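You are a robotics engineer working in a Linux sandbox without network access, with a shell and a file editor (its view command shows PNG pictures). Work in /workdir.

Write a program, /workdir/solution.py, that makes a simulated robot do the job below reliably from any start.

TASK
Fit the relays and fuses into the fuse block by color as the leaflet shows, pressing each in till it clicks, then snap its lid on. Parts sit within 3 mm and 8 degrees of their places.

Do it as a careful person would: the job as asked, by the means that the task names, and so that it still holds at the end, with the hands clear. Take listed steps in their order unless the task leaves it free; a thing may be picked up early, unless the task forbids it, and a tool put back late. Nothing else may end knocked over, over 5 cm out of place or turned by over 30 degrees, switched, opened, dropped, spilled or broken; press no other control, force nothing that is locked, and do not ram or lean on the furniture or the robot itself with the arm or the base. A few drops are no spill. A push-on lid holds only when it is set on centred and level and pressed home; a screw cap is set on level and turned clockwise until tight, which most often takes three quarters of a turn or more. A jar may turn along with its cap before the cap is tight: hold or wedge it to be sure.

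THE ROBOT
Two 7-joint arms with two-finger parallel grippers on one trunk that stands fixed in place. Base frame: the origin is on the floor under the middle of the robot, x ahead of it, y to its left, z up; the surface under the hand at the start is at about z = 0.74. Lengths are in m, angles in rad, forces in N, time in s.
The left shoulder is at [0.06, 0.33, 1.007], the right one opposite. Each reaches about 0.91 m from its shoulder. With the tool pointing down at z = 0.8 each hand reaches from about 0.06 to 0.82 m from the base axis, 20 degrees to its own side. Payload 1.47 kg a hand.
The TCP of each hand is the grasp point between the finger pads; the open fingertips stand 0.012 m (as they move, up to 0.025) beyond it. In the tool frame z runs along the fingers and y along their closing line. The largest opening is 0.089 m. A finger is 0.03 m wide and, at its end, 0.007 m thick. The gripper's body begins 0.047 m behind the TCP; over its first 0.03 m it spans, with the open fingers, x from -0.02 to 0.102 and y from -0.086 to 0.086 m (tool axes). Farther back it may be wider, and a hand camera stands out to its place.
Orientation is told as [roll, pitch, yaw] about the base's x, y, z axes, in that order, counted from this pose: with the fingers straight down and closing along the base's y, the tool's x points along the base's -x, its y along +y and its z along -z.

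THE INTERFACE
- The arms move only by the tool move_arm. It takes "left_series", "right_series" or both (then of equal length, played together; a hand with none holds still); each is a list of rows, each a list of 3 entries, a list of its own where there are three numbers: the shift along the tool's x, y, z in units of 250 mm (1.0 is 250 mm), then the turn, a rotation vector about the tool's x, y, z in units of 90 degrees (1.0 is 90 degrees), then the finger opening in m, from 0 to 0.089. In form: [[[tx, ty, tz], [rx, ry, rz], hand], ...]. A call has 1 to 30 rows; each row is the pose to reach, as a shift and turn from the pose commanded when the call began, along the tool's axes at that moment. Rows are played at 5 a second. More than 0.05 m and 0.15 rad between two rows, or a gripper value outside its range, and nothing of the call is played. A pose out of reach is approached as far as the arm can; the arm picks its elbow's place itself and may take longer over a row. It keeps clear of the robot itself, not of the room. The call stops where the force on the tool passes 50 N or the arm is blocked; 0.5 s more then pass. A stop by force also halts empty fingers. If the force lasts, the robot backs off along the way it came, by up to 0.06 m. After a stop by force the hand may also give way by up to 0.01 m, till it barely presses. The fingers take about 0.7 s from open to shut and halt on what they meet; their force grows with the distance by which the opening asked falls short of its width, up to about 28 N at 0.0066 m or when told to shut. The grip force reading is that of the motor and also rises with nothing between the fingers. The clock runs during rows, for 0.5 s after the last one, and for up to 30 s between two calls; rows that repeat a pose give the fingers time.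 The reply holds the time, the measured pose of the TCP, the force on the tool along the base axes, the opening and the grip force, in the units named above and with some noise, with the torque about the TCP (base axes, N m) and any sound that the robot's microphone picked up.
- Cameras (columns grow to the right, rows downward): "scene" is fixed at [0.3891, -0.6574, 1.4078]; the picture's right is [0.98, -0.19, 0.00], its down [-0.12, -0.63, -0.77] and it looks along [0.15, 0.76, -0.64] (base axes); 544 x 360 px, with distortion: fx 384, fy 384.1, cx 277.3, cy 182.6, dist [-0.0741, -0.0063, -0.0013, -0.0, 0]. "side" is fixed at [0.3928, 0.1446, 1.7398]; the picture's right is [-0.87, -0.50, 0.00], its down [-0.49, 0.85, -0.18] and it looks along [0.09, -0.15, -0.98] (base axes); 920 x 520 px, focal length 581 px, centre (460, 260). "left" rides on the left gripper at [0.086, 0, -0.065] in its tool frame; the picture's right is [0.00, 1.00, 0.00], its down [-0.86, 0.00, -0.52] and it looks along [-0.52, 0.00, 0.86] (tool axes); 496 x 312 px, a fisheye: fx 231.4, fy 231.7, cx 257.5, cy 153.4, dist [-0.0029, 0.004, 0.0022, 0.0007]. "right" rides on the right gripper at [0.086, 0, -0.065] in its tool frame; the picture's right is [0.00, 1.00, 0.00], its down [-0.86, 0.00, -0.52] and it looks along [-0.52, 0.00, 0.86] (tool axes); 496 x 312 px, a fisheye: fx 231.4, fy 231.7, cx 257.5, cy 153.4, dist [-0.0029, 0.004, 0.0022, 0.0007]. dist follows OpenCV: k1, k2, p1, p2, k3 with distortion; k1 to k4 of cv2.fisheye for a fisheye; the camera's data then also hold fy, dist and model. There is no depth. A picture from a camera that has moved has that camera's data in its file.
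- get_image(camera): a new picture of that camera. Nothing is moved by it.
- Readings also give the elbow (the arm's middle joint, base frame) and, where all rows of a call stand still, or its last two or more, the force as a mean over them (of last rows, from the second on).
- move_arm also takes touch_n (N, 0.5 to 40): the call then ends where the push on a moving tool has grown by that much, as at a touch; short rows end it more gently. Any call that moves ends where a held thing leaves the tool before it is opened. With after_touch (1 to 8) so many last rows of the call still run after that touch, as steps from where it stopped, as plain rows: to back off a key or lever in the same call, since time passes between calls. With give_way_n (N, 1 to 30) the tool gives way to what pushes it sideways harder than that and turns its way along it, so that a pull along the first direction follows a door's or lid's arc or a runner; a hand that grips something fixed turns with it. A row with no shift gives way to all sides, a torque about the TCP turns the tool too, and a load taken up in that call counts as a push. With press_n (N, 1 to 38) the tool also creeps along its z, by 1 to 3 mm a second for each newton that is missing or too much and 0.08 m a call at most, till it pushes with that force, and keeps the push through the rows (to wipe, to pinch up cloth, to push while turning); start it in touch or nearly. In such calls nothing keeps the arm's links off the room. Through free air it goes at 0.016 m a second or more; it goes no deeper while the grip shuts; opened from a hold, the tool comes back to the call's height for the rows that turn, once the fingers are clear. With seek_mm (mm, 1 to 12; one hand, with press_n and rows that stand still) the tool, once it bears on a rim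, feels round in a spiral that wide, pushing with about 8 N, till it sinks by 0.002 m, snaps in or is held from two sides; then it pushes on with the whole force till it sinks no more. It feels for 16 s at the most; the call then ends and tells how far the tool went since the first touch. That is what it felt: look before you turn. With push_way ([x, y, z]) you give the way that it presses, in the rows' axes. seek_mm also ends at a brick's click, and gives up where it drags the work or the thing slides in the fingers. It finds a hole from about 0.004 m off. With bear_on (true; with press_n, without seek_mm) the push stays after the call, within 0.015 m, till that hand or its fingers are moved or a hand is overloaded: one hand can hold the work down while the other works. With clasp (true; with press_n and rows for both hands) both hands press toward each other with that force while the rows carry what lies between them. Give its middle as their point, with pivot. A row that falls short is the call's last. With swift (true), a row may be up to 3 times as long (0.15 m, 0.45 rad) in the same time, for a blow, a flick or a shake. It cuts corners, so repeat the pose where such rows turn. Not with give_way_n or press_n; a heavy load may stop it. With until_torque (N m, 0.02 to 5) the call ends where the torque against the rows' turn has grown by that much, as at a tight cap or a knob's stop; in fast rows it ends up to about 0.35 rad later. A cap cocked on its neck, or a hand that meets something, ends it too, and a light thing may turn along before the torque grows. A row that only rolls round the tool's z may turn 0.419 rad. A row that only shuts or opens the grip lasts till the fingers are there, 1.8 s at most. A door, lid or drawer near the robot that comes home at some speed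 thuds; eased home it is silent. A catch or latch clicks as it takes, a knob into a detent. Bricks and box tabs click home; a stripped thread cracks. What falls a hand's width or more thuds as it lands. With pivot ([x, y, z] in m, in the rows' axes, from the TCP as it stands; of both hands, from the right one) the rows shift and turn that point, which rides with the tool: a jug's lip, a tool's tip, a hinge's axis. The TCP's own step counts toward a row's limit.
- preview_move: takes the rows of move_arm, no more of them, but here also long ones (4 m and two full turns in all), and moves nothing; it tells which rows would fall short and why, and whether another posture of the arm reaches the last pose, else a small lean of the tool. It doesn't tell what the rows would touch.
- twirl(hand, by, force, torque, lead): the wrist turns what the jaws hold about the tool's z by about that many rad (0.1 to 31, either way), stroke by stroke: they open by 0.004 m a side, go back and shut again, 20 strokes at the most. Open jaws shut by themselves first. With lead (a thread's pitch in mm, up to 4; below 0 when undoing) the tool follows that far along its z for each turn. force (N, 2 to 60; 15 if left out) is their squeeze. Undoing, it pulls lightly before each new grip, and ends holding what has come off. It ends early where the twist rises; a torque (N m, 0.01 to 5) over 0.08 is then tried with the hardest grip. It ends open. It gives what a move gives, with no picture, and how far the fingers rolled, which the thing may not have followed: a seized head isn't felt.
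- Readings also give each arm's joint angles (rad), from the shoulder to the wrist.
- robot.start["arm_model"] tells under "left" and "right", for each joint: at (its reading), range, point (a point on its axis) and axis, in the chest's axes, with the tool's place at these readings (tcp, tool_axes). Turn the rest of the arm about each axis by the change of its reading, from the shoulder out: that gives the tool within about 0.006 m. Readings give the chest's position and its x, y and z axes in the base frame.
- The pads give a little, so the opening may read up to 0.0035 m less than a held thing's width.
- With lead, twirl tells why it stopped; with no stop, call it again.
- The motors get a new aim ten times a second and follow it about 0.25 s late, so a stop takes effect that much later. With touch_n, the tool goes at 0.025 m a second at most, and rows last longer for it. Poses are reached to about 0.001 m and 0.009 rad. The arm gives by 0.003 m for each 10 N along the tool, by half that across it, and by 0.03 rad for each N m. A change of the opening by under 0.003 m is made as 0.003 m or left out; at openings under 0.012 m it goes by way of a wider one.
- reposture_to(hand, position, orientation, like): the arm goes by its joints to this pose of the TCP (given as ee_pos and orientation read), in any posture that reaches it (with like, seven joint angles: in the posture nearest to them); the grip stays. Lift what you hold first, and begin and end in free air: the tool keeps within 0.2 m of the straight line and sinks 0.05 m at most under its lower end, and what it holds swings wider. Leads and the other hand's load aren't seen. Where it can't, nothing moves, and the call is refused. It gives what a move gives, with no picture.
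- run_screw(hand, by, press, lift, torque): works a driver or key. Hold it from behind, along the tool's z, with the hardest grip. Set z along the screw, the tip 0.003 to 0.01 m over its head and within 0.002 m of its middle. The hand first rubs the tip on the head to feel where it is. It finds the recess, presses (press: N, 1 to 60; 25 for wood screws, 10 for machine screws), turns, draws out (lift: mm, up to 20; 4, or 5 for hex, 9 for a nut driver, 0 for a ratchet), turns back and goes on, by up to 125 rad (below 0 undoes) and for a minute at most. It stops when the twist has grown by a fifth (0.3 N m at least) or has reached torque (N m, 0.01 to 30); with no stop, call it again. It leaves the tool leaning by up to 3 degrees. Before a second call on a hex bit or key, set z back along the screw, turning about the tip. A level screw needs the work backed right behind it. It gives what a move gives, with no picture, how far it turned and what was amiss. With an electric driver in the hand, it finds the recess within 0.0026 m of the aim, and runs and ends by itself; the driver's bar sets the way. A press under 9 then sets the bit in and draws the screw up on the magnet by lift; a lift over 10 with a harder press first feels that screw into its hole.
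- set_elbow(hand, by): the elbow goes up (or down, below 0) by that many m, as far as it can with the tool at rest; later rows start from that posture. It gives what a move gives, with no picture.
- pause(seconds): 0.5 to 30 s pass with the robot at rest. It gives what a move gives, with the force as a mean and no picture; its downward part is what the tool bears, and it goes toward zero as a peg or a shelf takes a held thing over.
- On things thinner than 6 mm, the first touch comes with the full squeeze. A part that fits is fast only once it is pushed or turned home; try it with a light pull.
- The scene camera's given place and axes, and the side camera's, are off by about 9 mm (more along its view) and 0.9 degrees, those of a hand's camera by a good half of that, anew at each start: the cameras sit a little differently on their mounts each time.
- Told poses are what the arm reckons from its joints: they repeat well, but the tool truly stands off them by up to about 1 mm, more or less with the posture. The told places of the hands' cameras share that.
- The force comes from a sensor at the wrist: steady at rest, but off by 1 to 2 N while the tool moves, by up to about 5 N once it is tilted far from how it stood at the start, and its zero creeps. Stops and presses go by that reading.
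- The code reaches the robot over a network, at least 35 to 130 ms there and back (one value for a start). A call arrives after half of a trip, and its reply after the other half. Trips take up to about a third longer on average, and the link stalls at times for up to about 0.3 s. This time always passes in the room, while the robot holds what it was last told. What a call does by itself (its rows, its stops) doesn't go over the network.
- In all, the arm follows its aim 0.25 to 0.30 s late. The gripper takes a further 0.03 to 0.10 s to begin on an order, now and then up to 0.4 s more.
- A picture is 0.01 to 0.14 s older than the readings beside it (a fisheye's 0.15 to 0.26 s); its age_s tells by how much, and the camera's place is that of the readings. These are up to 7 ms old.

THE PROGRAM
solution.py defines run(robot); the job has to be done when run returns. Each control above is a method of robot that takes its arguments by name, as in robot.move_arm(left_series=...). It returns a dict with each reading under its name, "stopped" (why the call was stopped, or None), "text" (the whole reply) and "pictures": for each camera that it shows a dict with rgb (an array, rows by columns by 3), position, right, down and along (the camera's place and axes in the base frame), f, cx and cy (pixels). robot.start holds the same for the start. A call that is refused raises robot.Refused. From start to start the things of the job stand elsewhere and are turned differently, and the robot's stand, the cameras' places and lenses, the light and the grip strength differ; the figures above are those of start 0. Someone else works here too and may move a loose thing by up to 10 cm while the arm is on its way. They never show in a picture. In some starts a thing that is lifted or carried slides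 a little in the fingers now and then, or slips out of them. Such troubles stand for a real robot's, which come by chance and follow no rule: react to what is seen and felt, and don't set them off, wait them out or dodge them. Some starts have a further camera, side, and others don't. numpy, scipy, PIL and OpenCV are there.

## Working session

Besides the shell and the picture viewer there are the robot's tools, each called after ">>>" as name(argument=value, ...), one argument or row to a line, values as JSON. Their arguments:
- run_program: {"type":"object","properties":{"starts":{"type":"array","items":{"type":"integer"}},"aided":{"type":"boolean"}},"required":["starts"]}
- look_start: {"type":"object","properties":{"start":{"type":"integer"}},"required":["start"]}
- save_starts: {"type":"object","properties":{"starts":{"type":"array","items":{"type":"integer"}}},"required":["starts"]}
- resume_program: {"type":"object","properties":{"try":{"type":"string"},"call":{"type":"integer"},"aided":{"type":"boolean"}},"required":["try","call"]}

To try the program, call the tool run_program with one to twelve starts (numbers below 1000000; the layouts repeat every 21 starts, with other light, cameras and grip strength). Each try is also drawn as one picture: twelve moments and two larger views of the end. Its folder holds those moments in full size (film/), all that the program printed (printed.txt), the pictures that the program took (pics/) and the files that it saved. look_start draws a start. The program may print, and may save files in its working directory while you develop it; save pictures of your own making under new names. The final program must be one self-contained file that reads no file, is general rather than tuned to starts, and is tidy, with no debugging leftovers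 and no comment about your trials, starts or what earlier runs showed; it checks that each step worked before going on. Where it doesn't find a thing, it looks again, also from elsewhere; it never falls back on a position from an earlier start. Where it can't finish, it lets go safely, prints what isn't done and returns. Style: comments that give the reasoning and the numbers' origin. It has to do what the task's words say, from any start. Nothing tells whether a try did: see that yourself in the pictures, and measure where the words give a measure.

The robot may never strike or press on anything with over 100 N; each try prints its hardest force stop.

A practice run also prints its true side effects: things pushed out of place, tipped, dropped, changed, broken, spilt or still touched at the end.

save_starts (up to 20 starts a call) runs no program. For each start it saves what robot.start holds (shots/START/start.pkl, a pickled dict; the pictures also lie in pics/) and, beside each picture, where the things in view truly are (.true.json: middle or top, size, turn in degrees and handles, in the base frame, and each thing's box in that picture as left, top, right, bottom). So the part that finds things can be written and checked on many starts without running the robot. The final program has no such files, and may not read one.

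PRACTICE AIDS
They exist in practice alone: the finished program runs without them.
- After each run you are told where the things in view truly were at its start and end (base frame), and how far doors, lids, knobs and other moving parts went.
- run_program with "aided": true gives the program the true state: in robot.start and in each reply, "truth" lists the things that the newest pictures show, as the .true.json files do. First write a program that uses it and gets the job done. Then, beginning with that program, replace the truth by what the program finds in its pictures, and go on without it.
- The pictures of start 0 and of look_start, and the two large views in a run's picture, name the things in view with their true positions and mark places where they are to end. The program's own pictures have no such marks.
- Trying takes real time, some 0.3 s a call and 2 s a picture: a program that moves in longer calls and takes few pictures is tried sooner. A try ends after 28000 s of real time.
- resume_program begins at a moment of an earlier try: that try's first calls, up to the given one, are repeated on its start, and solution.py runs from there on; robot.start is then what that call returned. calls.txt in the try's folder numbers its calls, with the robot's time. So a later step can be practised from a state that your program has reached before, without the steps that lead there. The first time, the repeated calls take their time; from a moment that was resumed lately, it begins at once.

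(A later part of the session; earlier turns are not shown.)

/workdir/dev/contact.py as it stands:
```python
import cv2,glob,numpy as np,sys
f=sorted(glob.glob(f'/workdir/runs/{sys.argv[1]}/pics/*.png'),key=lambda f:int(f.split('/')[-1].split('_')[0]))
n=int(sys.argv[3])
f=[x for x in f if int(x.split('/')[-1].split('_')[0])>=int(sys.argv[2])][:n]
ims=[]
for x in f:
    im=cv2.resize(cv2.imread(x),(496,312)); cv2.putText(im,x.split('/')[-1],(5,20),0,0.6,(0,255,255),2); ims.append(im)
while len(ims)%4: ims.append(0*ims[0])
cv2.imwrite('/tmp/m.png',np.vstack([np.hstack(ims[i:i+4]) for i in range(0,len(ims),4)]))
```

View /tmp/m.png

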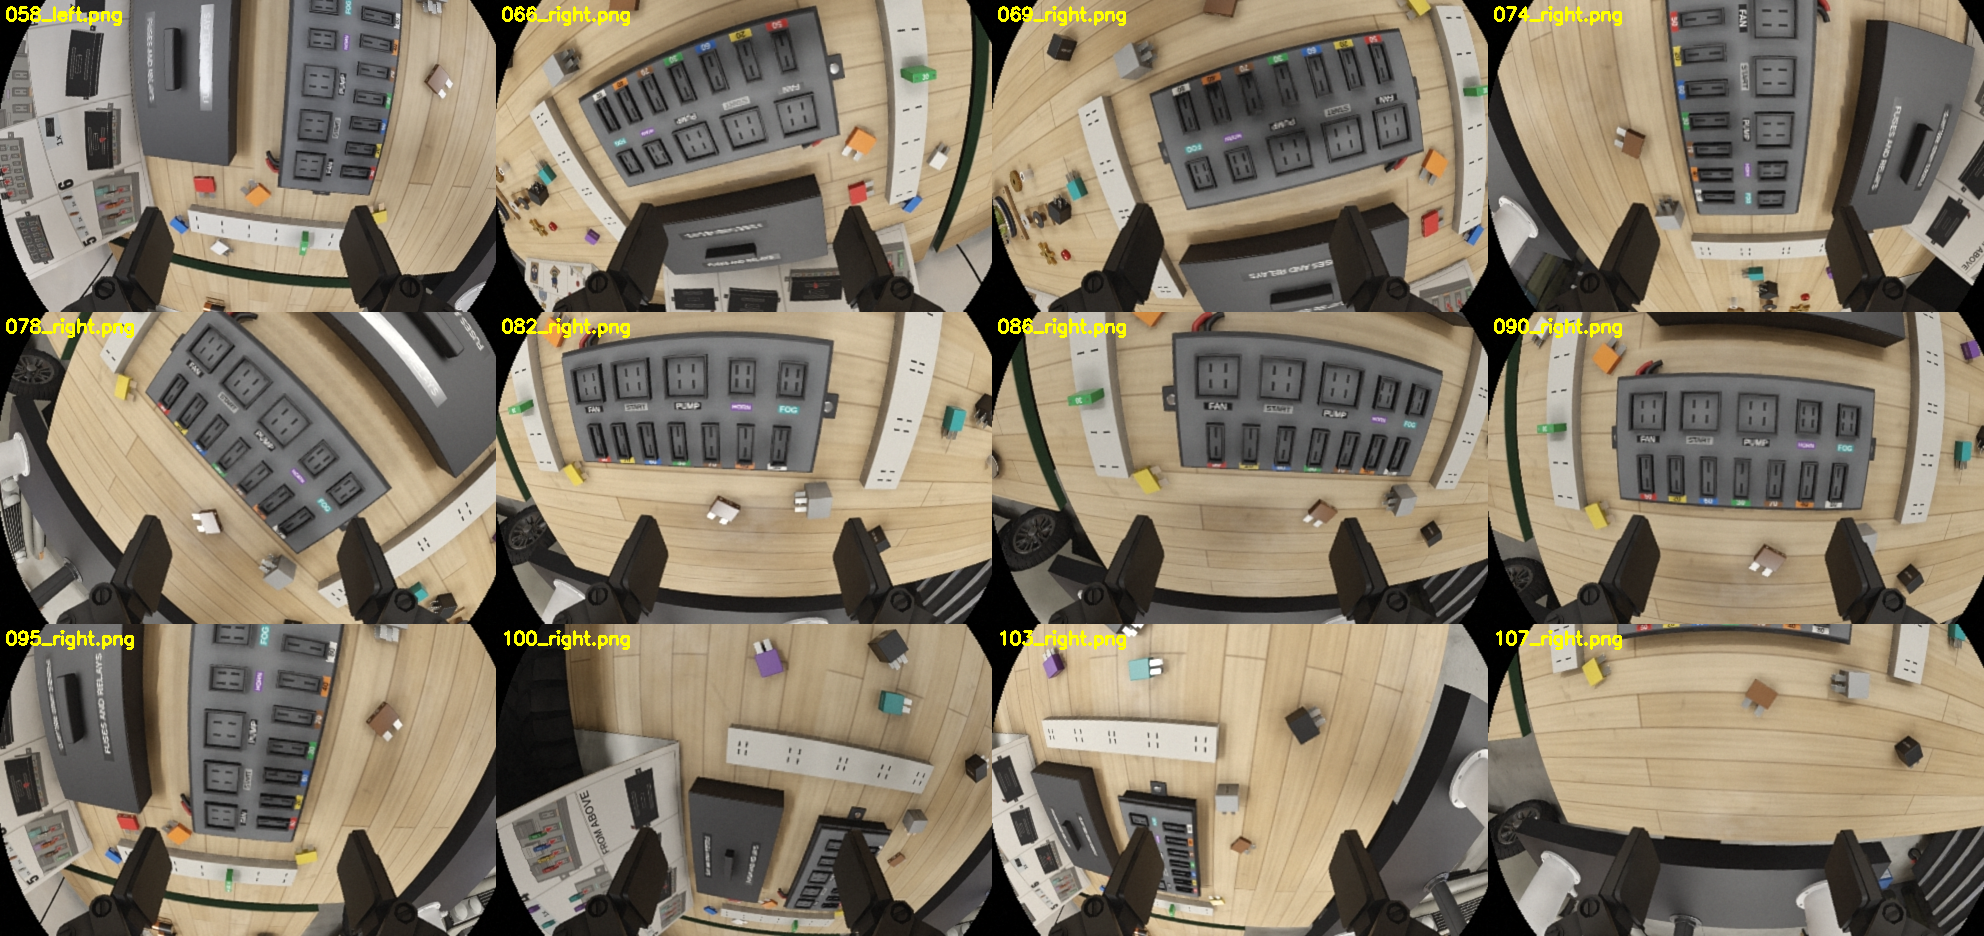

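```bash
cd /workdir; cat src/j_handling.py src/k_job.py
```

```text
# ---------------------------------------------------------------- handling a part

TOUCH = 4.0         # N: above the 1 to 2 N by which the sensor is off while the tool moves
WORKPLACE = 0.14    # m before the block: a part that slips there has 0.2 m to roll before the table's edge
QUARTER = pose(R=yawed(np.pi / 2))


class Handler(Scene):
    """Takes parts up, passes them from hand to hand and puts them down."""

    def __init__(self, robot):
        super().__init__(robot)
        self.held = {hand: None for hand in HANDS}      # a Part with its pose in the tool's frame
        self.failures = []      # (hand, tool pose) of the holds that came to nothing
        self.astray = None      # the point about which something has to be looked for

    def lost(self, why, point):
        self.astray = point
        return Trouble(why)

    def hold(self, hand, part):
        if self.table.full():       # from then on only the lid is handled
            self.table.headroom = LID_HEADROOM if part is None else HEADROOM
        self.held[hand], self.arms.load[hand] = part, [] if part is None else part.boxes

    def width(self, hand):
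        part = self.held[hand]
        return 2 * np.abs(part.pose[1, :3]) @ part.shape.hull[1]

    def gripping(self, hand):
        """The pads give, so the opening reads up to 3.5 mm less than the width of what they hold."""
        return -4 * MM < self.arms.gap(hand) - self.width(hand) < 2.5 * MM

    def check_grip(self, hand):
        if self.arms.gap(hand) < 3 * MM:
            self.hold(hand, None)
            raise self.lost(f"it slipped out of the {hand} hand", self.arms.tool(hand)[:3, 3])
        if not self.gripping(hand):
            raise Trouble(f"it sits askew in the {hand} hand")

    @contextlib.contextmanager
    def watching(self, hand):
        """A move ends where the held thing leaves the fingers; they then need a moment to shut."""
        try:
            yield
        finally:
            if self.arms.reading["stopped"]:
                self.arms.rest(hand, 3)
            self.check_grip(hand)

    def carry(self, hand, T):
        with self.watching(hand):
            self.go(hand, T)

    def feel_to(self, hand, T):
        """Goes straight to T but stops at a touch. Returns how far short of it that was."""
        if not self.arms.straight(hand, T, touch_n=TOUCH):
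            self.arms.settle(hand, T)
        return apart(self.arms.tool(hand), T)[0]

    def rise(self, hand):
        """Straight up till hand and load are above all else."""
        T = self.arms.tool(hand)
        gain = self.ceiling + 0.01 - lowest(T, self.arms.boxes(hand))
        if gain > 2 * MM:
            self.arms.straight(hand, moved(T, gain * EZ))

    def let_go(self, hand, play):
        """Opens a little and draws the fingers back along their length."""
        self.arms.jaws(hand, max(self.arms.gap(hand), self.width(hand)) + 2 * play)
        self.hold(hand, None)
        self.arms.straight(hand, backed(self.arms.tool(hand), self.ceiling))

    def hover(self, plan):
        self.park(OTHER[plan.hand])
        self.arms.opening[plan.hand] = plan.opening
        self.go(plan.hand, backed(plan.tool, self.ceiling))
        return self.picture(plan.hand)

    def approach(self, plan):
        """Goes over a part for a last look at it and its neighbours: someone may have moved them.
        A lamp's glare can wash a part out from there, so one that seems gone gets a look from elsewhere."""
        part, table, views = plan.thing, self.table, [self.hover(plan)]
        near = [other for other in table.parts if other is not part and table.shown(views, other.centre)
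                and np.linalg.norm(other.centre - part.centre) < 0.05]
        doubtful = [other for other in [part] + near if not table.confirm(other, views)]
        for other in doubtful:
            if not table.confirm(other, self.vantage(plan.hand, other.centre, views)):
                table.parts.remove(other)
                raise self.lost(f"the {other.kind} one is not where it was", other.centre)
        if doubtful:
            self.go(plan.hand, backed(plan.tool, self.ceiling))
        table.parts.remove(part)

    def approach_lid(self, plan):
        table = self.table
        if not table.confirm_lid([self.hover(plan)]):
            table.lid = None
            raise self.lost("the lid is not where it was", plan.thing.centre)
        plan.thing.pose, table.lid = table.lid, None

    def line_up(self, plan):
        """Brings the hand exactly onto the line of its way in. The plan counts as failed till it has worked."""
        self.failures.append((plan.hand, plan.tool))
        self.astray = plan.thing.centre
        self.arms.settle(plan.hand, backed(plan.tool, self.ceiling))

    def grip(self, plan):
        hand, arms = plan.hand, self.arms
        self.line_up(plan)
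        short = self.feel_to(hand, plan.tool)
        debug("   take", hand, plan.use, "short %.1f" % (short * 1e3), arms.force(hand))
        if short > 2.5 * MM:
            arms.straight(hand, backed(plan.tool, self.ceiling))
            raise Trouble("the fingers met something on their way down")
        if short > 0.6 * MM:
            arms.nudge(hand, -1 * MM * plan.tool[:3, 2])
        self.hold(hand, squared(plan.thing.at(inv(arms.tool(hand)) @ plan.thing.pose)))
        arms.jaws(hand, 0)
        debug("   gap %.1f of %.1f" % (arms.gap(hand) * 1e3, self.width(hand) * 1e3), arms.force(hand))
        if not self.gripping(hand):
            self.let_go(hand, 3 * MM)
            raise Trouble("the fingers got no proper hold")

    def take(self, plan):
        self.grip(plan)
        with self.watching(plan.hand):
            self.draw_out(plan)
            self.rise(plan.hand)
        self.failures.pop()
        self.astray = None

    def draw_out(self, plan):
        """What lies against the block would catch under its ledge, so it is drawn away and lifted gently."""
        hand, arms, (body, nook) = plan.hand, self.arms, placed(self.block, [BLOCK_BODY, UNDER_LEDGE])
        away, zero = away_from(body, plan.thing.centre), arms.force(hand)
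        if away.any() and gaps(placed(arms.tool(hand), arms.boxes(hand)), [nook]).min() < 3 * MM:
            for _ in range(3):
                arms.straight(hand, moved(arms.tool(hand), 5 * MM * away), touch_n=10.0)
                debug("   drawn out", arms.force(hand), arms.reading["stopped"])
                if not arms.straight(hand, moved(arms.tool(hand), BLOCK_HEIGHT * EZ), touch_n=10.0):
                    break
                arms.relax(hand, zero)

    def shove(self, plan):
        """Slides the lid along the table by its handle. It is left to be looked for, with its neighbours."""
        self.grip(plan)
        self.arms.straight(plan.hand, moved(self.arms.tool(plan.hand), plan.shift + 1 * MM * EZ), touch_n=10.0)
        debug("   shoved", plan.shift.round(3), self.arms.force(plan.hand), self.arms.reading["stopped"])
        self.let_go(plan.hand, 5 * MM)

    def drag(self, plan):
        hand, arms = plan.hand, self.arms
        self.line_up(plan)
        arms.rest(hand)
        zero = arms.force(hand)
        short = self.feel_to(hand, plan.tool @ pose(4 * MM * EZ))
        debug("   drag", hand, "short %.1f" % (short * 1e3), plan.shift.round(3))
        if short < 8 * MM:
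            shares = np.r_[0, 0, np.linspace(0, 1, 12), 1]
            arms.press(hand, 5.0, moved(arms.tool(hand), shares[:, None] * plan.shift))
            arms.relax(hand, zero)
        arms.straight(hand, backed(arms.tool(hand), self.ceiling))
        self.find_again(plan.thing.kind, plan.thing.centre + plan.shift, hand)

    def find_again(self, kind, point, hand):
        """Sees how a part has come to rest: from where the hand is, else from two sides."""
        table = self.table
        if not (table.refit(kind, point, [self.picture(hand)]) or table.refit(kind, point, self.study(point))):
            raise self.lost("it did not stay where it was put", point)
        self.astray = None

    def measure(self, hand, views):
        """Refits the held thing to both cameras' views."""
        part, known = self.held[hand], self.table.known()
        for h in HANDS:
            boxes = placed(self.arms.tool(h), hand_boxes(self.arms.gap(h)))
            known += [(b, "dark") for b in boxes[:6]] + [(b, "room") for b in boxes[6:]]
        score, seen = fit_held([Sight(view, known) for view in views], part, self.arms.tool(hand))
        debug("   measure", hand, "%.2f" % score, np.round((seen.pose - part.pose)[:3, 3] * 1e3, 1), "%.1f deg" % np.degrees(apart(seen.pose, part.pose)[1]))
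        if score > 0.12:        # a black relay between black fingers scores from 0.13 up
            self.hold(hand, seen)

    def inspect(self, hand):
        """Shows the held part to both cameras."""
        self.park(OTHER[hand])
        self.carry(hand, self.meeting(hand))
        own = self.picture(hand)
        self.go(OTHER[hand], self.meeting(OTHER[hand]) @ pose(-0.07 * EZ))
        self.measure(hand, [own, self.picture(OTHER[hand])])

    def inspect_lid(self, hand):
        """The hand's own camera sees the lid's long sides, and the other one is sent to see its end."""
        other, views = OTHER[hand], [self.picture(hand)]
        ends = apply(self.arms.tool(hand) @ self.held[hand].pose, corners(LID_BODY)[[1, 3]] * (0, 1, 1))
        for _ in range(2):
            views += self.vantage(other, ends[np.argmax(SIDE[other] * ends[:, 1])], views[1:])
        self.park(other)
        self.check_grip(hand)
        self.measure(hand, views)

    def meeting(self, taker):
        """Where the taker holds a part at a hand-over: in front of the block, with both hands leaning
        45 degrees towards each other and 15 degrees back, which keeps the wrists off their stops."""
        R = turn(0.26 * EY) @ pointing(np.pi, -SIDE[taker] * np.pi / 4 * EX)
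        return pose([self.block[0, 3] - WORKPLACE, 0.015 * SIDE[taker], self.height + 0.145], R)

    def head_hold(self, giver):
        """The taker's pose in the part's frame: crosswise to the giver's fingers, and as deep on
        the head as leaves 2.5 mm between the hands; that has to be 7 mm at least."""
        part = self.held[giver]
        y = SIDE[giver] * np.round(part.pose[2, :3]) * (1, 1, 0)
        width = np.abs(y) @ part.shape.size
        giving = placed(inv(part.pose), hand_boxes(self.width(giver) + 4 * MM))
        for depth in np.arange(14, 6.9, -0.5) * MM if abs(y).sum() == 1 else ():
            hold = pose((part.shape.size[2] - depth + fingertip(width)) * EZ, np.stack([np.cross(y, -EZ), y, -EZ], 1))
            if min(clearance(hold[None], hand_boxes(width + play), giving)[0] for play in (0, 14 * MM)) > 2.5 * MM:
                return hold
        raise Trouble("too little of its head is free for the other hand")

    def pass_on(self, giver):
        """Hands the part over, so that the other hand has it by the head."""
        taker, arms = OTHER[giver], self.arms
        hold = self.head_hold(giver)
        self.carry(giver, self.meeting(taker) @ inv(self.held[giver].pose @ hold))
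        own = self.picture(giver)
        arms.opening[taker] = np.abs(hold[:3, 1]) @ self.held[giver].shape.size + 14 * MM
        self.go(taker, self.meeting(taker) @ pose(-0.06 * EZ))
        self.check_grip(giver)
        self.measure(giver, [own, self.picture(taker)])
        part = self.held[giver].at(arms.tool(giver) @ self.held[giver].pose)
        T = part.pose @ self.head_hold(giver)
        arms.straight(taker, T @ pose(-0.03 * EZ))
        short = self.feel_to(taker, T)
        debug("   taker short %.1f" % (short * 1e3), "at %.1f" % (1e3 * (inv(part.pose) @ T)[2, 3]), arms.force(taker))
        if short > 2 * MM:
            self.part_hands(taker)
            raise Trouble("the hands met")
        self.hold(taker, squared(part.at(inv(arms.tool(taker)) @ part.pose)))
        arms.jaws(taker, 0)
        debug("   gap %.1f of %.1f" % (arms.gap(taker) * 1e3, self.width(taker) * 1e3), arms.force(taker), arms.force(giver))
        if not self.gripping(taker):
            self.part_hands(taker)
            raise Trouble("the other hand got no proper hold")
        self.part_hands(giver)
        self.check_grip(taker)
        self.measure(taker, [self.picture(giver), self.picture(taker)])

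    def part_hands(self, hand):
        """One hand leaves the part to the other."""
        if self.held[hand] is not None:
            self.arms.jaws(hand, self.width(hand) + 10 * MM)
            self.hold(hand, None)
        self.arms.straight(hand, self.arms.tool(hand) @ pose(-0.07 * EZ))

    def laid(self, hand):
        """The tool's axes with which the held part lies flat, or so nearly that it falls flat,
        turning the tool about its closing line as little as will do."""
        part = self.held[hand]
        options = []
        for angle in np.radians(np.arange(-60, 61, 1.0)):
            R = pointing(0) @ turn(angle * EY)
            up = np.abs((R @ part.pose[:3, :3])[2])
            body, fingers = lowest(pose(R=R), part.boxes), lowest(pose(R=R), self.arms.boxes(hand)[:11])
            off_flat = np.arccos(min(1, max(up[1], up[0] - 0.02 * (part.shape is not BIG_RELAY))))
            options.append((off_flat + 0.1 * abs(angle) + 100 * max(0, body + 0.5 * MM - fingers), angle))
        return pointing(0) @ turn(min(options)[1] * EY)

    def free_spots(self):
        """Points on bare table that both hands reach with ease, the roomiest first."""
        table = self.table
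        taken = ~table.top | footprint(table.obstacles() + table.bumps, table.grid)
        room = cv2.distanceTransform(np.pad(~taken, 1).astype(np.uint8), cv2.DIST_L2, 5)[1:-1, 1:-1] * CELL
        points, room = table.grid[::5, ::5].reshape(-1, 3), room[::5, ::5].ravel()
        aside = np.linalg.norm(points[:, :2] - (self.block[0, 3] - WORKPLACE, 0), axis=1)
        worth = np.minimum(room, 0.075) - 0.1 * aside
        for hand in HANDS:
            worth -= ~in_reach(hand, pose(points + 0.03 * EZ, DOWN), 0.05) | (points[:, 0] < 0.33)
        return points[np.argsort(-worth)[:8]]

    def put_down(self, hand):
        """Lays the held part on a free spot and finds out how it came to rest."""
        part, R, arms = self.held[hand], self.laid(hand), self.arms
        self.park(OTHER[hand])
        now = arms.posture(hand)
        for spot in self.free_spots():
            tools = pose(spot, yawed(np.radians(np.arange(0, 360, 15))) @ R)
            tools[:, :3, 3] += spot - apply(tools, part.centre[None])[:, 0]
            tools[:, 2, 3] += self.height - lowest(tools, part.boxes)
            q = posture(hand, tools)
            cost = np.abs(q[:, 6] - now[6]) + np.abs(q[:, 6] - np.pi) + 3 * np.linalg.norm(q[:, 3:6] - now[3:6], axis=1)
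            good = reaches(hand, tools, self.ceiling) & (stretch(hand, backed(tools, self.ceiling)) > 0.25) & (
                clearance(tools, hand_boxes(self.width(hand) + 14 * MM), self.table.obstacles()) > 0.01)
< truncated lines 296-347 >
...s for z in shifts
                                   for angle in np.radians(np.arange(-36, 37, 12))]) @ inv(pads) @ part.pose
    scores = outline.score(sights, part.stuff, slides, 2.0)
    score, T = max(fit(tool @ part.pose), fit(slides[scores.argmax()], 0.08), key=lambda f: f[0])
    if part.shape is BIG_RELAY:
        score, T = max((score, T), fit(T @ QUARTER, 0.02), key=lambda f: f[0])
    return score, squared(part.at(inv(tool) @ T))


def squared(part):
    """A held part as the pads force it to be: centred between them, with a face flat on each."""
    R = part.pose[:3, :3]
    normal = R[:, np.abs(R[1]).argmax()]
    normal = normal * np.sign(normal[1])
    middle = part.shape.hull[0]
    centre = (part.pose @ middle)[:3, 3] * (1, 0, 1)
    return part.at(pose(centre, turn(np.cross(normal, EY)) @ R) @ inv(middle))


# ---------------------------------------------------------------- the job

PATIENCE = 6000     # s: four times what the job takes


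def rocking(T, tilt, twist):
    """Poses that twist T to and fro about the upright while its lean goes round twice."""
    phase = np.linspace(0, 2 * np.pi, 11)[1:]
    lean = tilt * np.sin(phase / 2)
    turns = np.stack([lean * np.sin(2 * phase), lean * np.cos(2 * phase), twist * np.sin(phase)], 1)
    return pose(T[:3, 3], turn(turns) @ T[:3, :3])


class Job(Handler):
    """Fills the sockets in the leaflet's order and closes the block."""

    def __init__(self, robot):
        super().__init__(robot)
        self.attempts_to_put_down = 0

    def push_home(self, hand, home, entry, tilt, twist):
        """Presses the load down towards the tool pose home till it clicks; returns whether it did.

        Giving way sideways lets the lead-in centre it. If it stays more than entry over home it stands
        on the rim, and the hand feels round for the hole. A slight tilt or twist makes it catch on the
        collar, so it is rocked as the push grows; 32 N keep the jolt at the end well under 100 N.
        """
        arms = self.arms

        def press(force, poses, **options):
            arms.press(hand, force, poses, **options)
            debug("      press", force, *options, np.round((arms.tool(hand) - home)[:3, 3] * 1e3, 1), arms.force(hand), (arms.reading["stopped"] or "")[24:80])
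            return arms.tool(hand)[2, 3] - home[2, 3]

        arms.rest(hand)
        zero, pivot = arms.force(hand), self.held[hand].pose[:3, 3].tolist()
        arms.sounds.clear()
        for force in (9, 15):
            left = press(force, [arms.tool(hand)] * 7, give_way_n=1.5)
        if left > entry and not arms.clicked():
            arms.relax(hand, zero)
            left = press(15, [arms.tool(hand)] * 3, seek_mm=5)
        for force in (19, 23, 27, 30, 32):
            if not arms.clicked() and abs(left) < 7.5 * MM:
                left = press(force, rocking(arms.tool(hand), tilt, twist), pivot=pivot)
            if not arms.clicked() and abs(left) < 7.5 * MM and force > 20:
                left = press(force, [arms.tool(hand)] * 7, give_way_n=1.5)
        arms.relax(hand, zero)
        return arms.clicked()

    def tamp(self, hand, top):
        """Presses with shut fingers on what stands at or over a point, harder and harder, till it clicks.
        Returns whether it did, and how far over the point the fingers ended."""
        arms = self.arms
        arms.jaws(hand, 0)
        T = pose(top, arms.tool(hand)[:3, :3]) @ pose(-fingertip(0) * EZ)
        arms.straight(hand, moved(T, 0.025 * EZ))
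        arms.rest(hand)
        zero = arms.force(hand)
        arms.sounds.clear()
        touched = self.feel_to(hand, moved(T, -5 * MM * EZ)) > 1.5 * MM
        for force in (12, 18, 24, 28, 32):
            # A part that stays high is cocked, and would give way to a hard push with a jolt.
            if touched and not arms.clicked() and (force == 12 or arms.tool(hand)[2, 3] < T[2, 3] + 7.5 * MM):
                arms.press(hand, force, [arms.tool(hand)] * 7, give_way_n=2.0)
                debug("      tamp", force, np.round((arms.tool(hand) - T)[:3, 3] * 1e3, 1), arms.force(hand))
        arms.relax(hand, zero)
        left = arms.tool(hand)[2, 3] - T[2, 3]
        arms.straight(hand, moved(T, 0.05 * EZ))
        return arms.clicked(), left

    def aim(self, hand, socket):
        """The tool's pose that has the held part in its seat, the handier way round."""
        tools = self.blocks[hand] @ seat(socket) @ pose(R=yawed(np.array([0, np.pi]))) @ inv(self.held[hand].pose)
        cost = np.abs(posture(hand, tools)[:, 6] - np.pi) + 10 * ~in_reach(hand, moved(tools, 0.05 * EZ), 0.004)
        return tools[cost.argmin()]

    def by_head(self, hand):
        """Whether the hold still does for pushing: along the part, with the tips clear of the collar."""
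        part = self.held[hand]
        tips = apply(inv(part.pose), np.array([[x, 0, fingertip(self.width(hand))] for x in (-15 * MM, 0, 15 * MM)]))
        return (part.pose[2, 2] < -0.9 and np.abs(tips[1, :2]).max() < 8 * MM
                and tips[:, 2].min() > 6.5 * MM and tips[1, 2] < part.shape.size[2] - 4 * MM)

    def enter(self, hand, home, height, entry, tilt, twist):
        """Lowers the load from over the tool pose home and pushes it there; height is where it first
        may touch. Returns whether it clicked, and whether it is at least in its place."""
        self.carry(hand, moved(home, 0.05 * EZ))
        with self.watching(hand):
            if self.feel_to(hand, moved(home, (height + 4 * MM) * EZ)) > 3 * MM:
                return False, False
        clicked = self.push_home(hand, home, entry, tilt, twist)
        return clicked, clicked or abs(self.arms.tool(hand)[2, 3] - home[2, 3]) < 6 * MM

    def insert(self, hand, socket):
        """Seats the part that the hand holds by its head. If the blades don't find their slots,
        it is looked at again, and a big relay is also tried a quarter turn round."""
        seated, shape = self.blocks[hand] @ seat(socket), self.held[hand].shape
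        for attempt in range(3):
            if attempt:
                self.inspect(hand)
            if attempt == 2 and shape is BIG_RELAY:
                self.hold(hand, self.held[hand].at(self.held[hand].pose @ QUARTER))
            if not self.by_head(hand):
                raise Trouble("it has slid in the fingers")
            self.park(OTHER[hand])
            clicked, placed_in = self.enter(hand, self.aim(hand, socket), BLADE, 7.5 * MM, 0.025, 0.04)
            if placed_in:
                break
            self.rise(hand)
            self.arms.rest(hand, 3)
            if self.arms.gap(hand) < 3 * MM:        # its blades held it back in the socket
                break
            self.check_grip(hand)
        else:
            raise Trouble("it does not go into its socket")
        self.let_go(hand, 3.5 * MM)
        if not (clicked and self.arms.clicked()):   # let go of, a part that has jammed in the hold can right itself
            clicked, left = self.tamp(hand, seated[:3, 3] + shape.size[2] * EZ)
            if not clicked and left < -2.5 * MM:
                raise self.lost("it did not stay in its socket", seated[:3, 3])
            if not clicked:
                self.table.add(Part(socket[0], moved(seated, left * EZ), 0.2))
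                raise Trouble("it did not click")
        self.table.seated.append(socket)

    def locate(self, known):
        """Makes sure of a thing's place, and of whatever has gone astray."""
        table, point = self.table, self.astray
        self.astray = None
        if point is not None or not known():
            self.search(lambda: known() and (point is None or table.complete()), point)
        if not known():
            raise Trouble("it is nowhere to be seen")

    def choose(self, kind, home):
        """What to do next for a part of this kind: take it, or first get it or a neighbour clear.
        One that has dropped on the block goes before its twin, whose socket it may cover. If it
        can't be made out where it lies, it is first put on the bare table."""
        table, collars = self.table, placed(self.block, BLOCK_BOXES[3:])
        parts = [part for part in table.parts if part.kind == kind]
        parts = [part for part in parts if gaps(part.boxes, collars).min() < 8 * MM] or parts
        plan = best_of(plan_part(table, part, home if part.score > 0 else None, self.failures) for part in parts)
        if plan is None or plan.room < 2 * MM or plan.worth < 1:
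            plan = best_of([plan] + [plan_drag(table, part, self.failures) for part in parts])
        if plan is None or plan.room < TIGHT:
            plan = best_of([plan, plan_shove(table, parts[0], self.failures)]
                           + [plan_part(table, other, None, self.failures) for other in table.parts
                              if other.kind != kind and gaps(other.boxes, parts[0].boxes).min() < 0.02])
        return plan

    def scrutinise(self, part):
        """A closer look at a part that is hard to get at or was hard to make out."""
        table, views = self.table, self.study(part.centre)
        table.parts.remove(part)
        better = table.refit(part.kind, part.centre, views)
        if better is None and not table.confirm(part, views):
            raise self.lost("it is not where it was", part.centre)
        if better is None:
            table.add(part)
        (better or part).studied = True

    def fit(self, socket):
        kind, table = socket[0], self.table
        for _ in range(8):
            self.locate(lambda: any(part.kind == kind for part in table.parts))
            plan = self.choose(kind, self.block @ seat(socket))
            if plan is None:        # it may have been misjudged, so the next attempt starts from a new look
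                self.scrutinise(next(part for part in table.parts if part.kind == kind))
                raise Trouble("the fingers can't get at it")
            part, hand = plan.thing, plan.hand
            debug(kind, plan.use, hand, "room %.1f worth %.1f" % (plan.room * 1e3, plan.worth), "t", self.arms.reading["t"])
            if plan.use == "shove":
                self.approach_lid(plan)
                self.shove(plan)
                continue
            if not part.studied and (plan.room < 3 * MM or part.score < 0.5 or abs(part.pose[2, :3]).max() < 0.99):
                self.scrutinise(part)
                continue
            self.approach(plan)
            if plan.use == "drag":
                self.drag(plan)
                continue
            self.take(plan)
            if plan.use == "fit":
                return self.insert(hand, socket)
            if plan.use == "pass":
                self.pass_on(hand)
                return self.insert(OTHER[hand], socket)
            self.put_down(hand)
        raise Trouble("it could not be got into a hand by its head")

    def take_lid(self):
        table = self.table
        self.locate(lambda: table.lid is not None)
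        plan = plan_lid(table, self.failures)
        if plan is None:
            raise Trouble("the fingers can't get at its handle")
        debug("lid", plan.hand, "room %.1f worth %.1f" % (plan.room * 1e3, plan.worth), plan.hold[2].round(3).tolist())
        self.approach_lid(plan)
        self.take(plan)
        return plan.hand

    def close(self):
        """Sets the lid on and presses it home. Its rim has to find the block's edge all round, so it is
        measured in the hand first. If it does not snap, it is left on the block, to be taken anew."""
        hand = next((h for h in HANDS if self.held[h] is not None), None) or self.take_lid()

        def home():
            held = self.held[hand].pose
            return lid_home(self.blocks[hand], self.arms.tool(hand) @ held) @ inv(held)

        for _ in range(2):
            self.carry(hand, moved(home(), 0.05 * EZ))
            self.inspect_lid(hand)
            if self.enter(hand, home(), LID_OVERLAP, 2.8 * MM, 0.01, 0.015)[0]:
                self.let_go(hand, 5 * MM)
                if not self.arms.clicked():
                    raise self.lost("it came off again", self.block[:3, 3])
                return
            with self.watching(hand):
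                self.rise(hand)
        self.abandon(hand)
        raise Trouble("it did not snap on")

    def recover(self):
        """Gets both hands clear, and empty of parts; in the last resort just where they are."""
        for hand in HANDS:
            if self.held[hand] is not None and self.arms.gap(hand) < 3 * MM:
                self.hold(hand, None)
                self.astray = self.arms.tool(hand)[:3, 3]
            self.rise(hand)
        for hand in HANDS:
            if self.held[hand] is not None and self.held[hand].kind != "lid":
                self.attempts_to_put_down += 1
                (self.put_down if self.attempts_to_put_down < 3 else self.abandon)(hand)
        self.attempts_to_put_down = 0

    def persist(self, name, step, tries):
        """Tries a step till it works; returns whether it did."""
        for _ in range(tries):
            if self.arms.reading["t"] > PATIENCE:
                break
            try:
                self.recover()
                step()
                return True
            except (Trouble, ValueError, IndexError, cv2.error) as trouble:     # a fit can also break down
                print(f"{name}: {trouble}")
                debug("TROUBLE", name, trouble, "" if isinstance(trouble, Trouble) else "CRASH " + __import__("traceback").format_exc())
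        return False

    def assemble(self):
        """Does what it can, and returns what is left undone.

        A part that defeats it gets another turn after the others, which may have been in its way.
        The lid goes on only over a full block.
        """
        def empty():
            return [socket for socket in SOCKETS if socket not in self.table.seated]

        for tries in (8, 4):
            for socket in empty():
                self.persist(f"{socket[0]} part", lambda: self.fit(socket), tries)
        if not empty() and self.persist("lid", self.close, 5):
            return []
        return [f"the {socket[0]} part is not fitted" for socket in empty()] + ["the lid is not on"]

    def withdraw(self):
        """Ends with both hands empty and well clear of the work."""
        for hand in sorted(HANDS, key=lambda h: self.held[h] is not None):
            with contextlib.suppress(Trouble):
                if self.held[hand] is not None:
                    self.abandon(hand)
                self.rise(hand)
                self.park(hand)


def run(robot):
    job = Job(robot)
    undone = job.assemble() if job.persist("looking round", job.survey, 3) else ["nothing is fitted"]
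    job.withdraw()
    print("Not done: " + "; ".join(undone) if undone else "All parts are fitted and the lid is snapped on.")
    debug("RESULT", undone, job.arms.reading["t"])
```

```bash
cd /workdir; sed -n 104,135p runs/054_start183/calls.txt; python dev/contact.py 054_start183 120 12; ls runs/054_start183/pics | grep png | sed -n 30,50p
```

```text
104 167.9 s get_image
105 169.1 s move_arm
106 170.0 s move_arm
107 171.0 s move_arm
108 174.3 s move_arm
109 175.2 s move_arm
110 176.2 s move_arm
111 177.2 s move_arm
112 178.3 s move_arm
113 180.5 s move_arm
114 185.2 s move_arm
115 187.6 s move_arm
116 188.7 s move_arm
117 193.3 s move_arm
118 195.5 s move_arm
119 196.2 s move_arm
120 196.3 s get_image
121 199.7 s move_arm
122 200.4 s move_arm
123 200.4 s get_image
124 203.8 s move_arm
125 204.7 s set_elbow
126 205.4 s move_arm
127 205.5 s get_image
128 214.1 s move_arm
129 215.5 s set_elbow
130 219.9 s move_arm
131 220.6 s move_arm
132 220.7 s get_image
133 223.0 s move_arm
134 223.8 s move_arm
135 223.8 s get_image
1025_left.png
1028_right.png
1038_left.png
103_right.png
1040_right.png
1060_right.png
1076_right.png
107_right.png
1081_left.png
1093_left.png
1096_right.png
1106_left.png
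1108_right.png
111_right.png
1132_left.png
115_right.png
1162_left.png
1176_left.png
1179_left.png
118_right.png
1199_left.png
```

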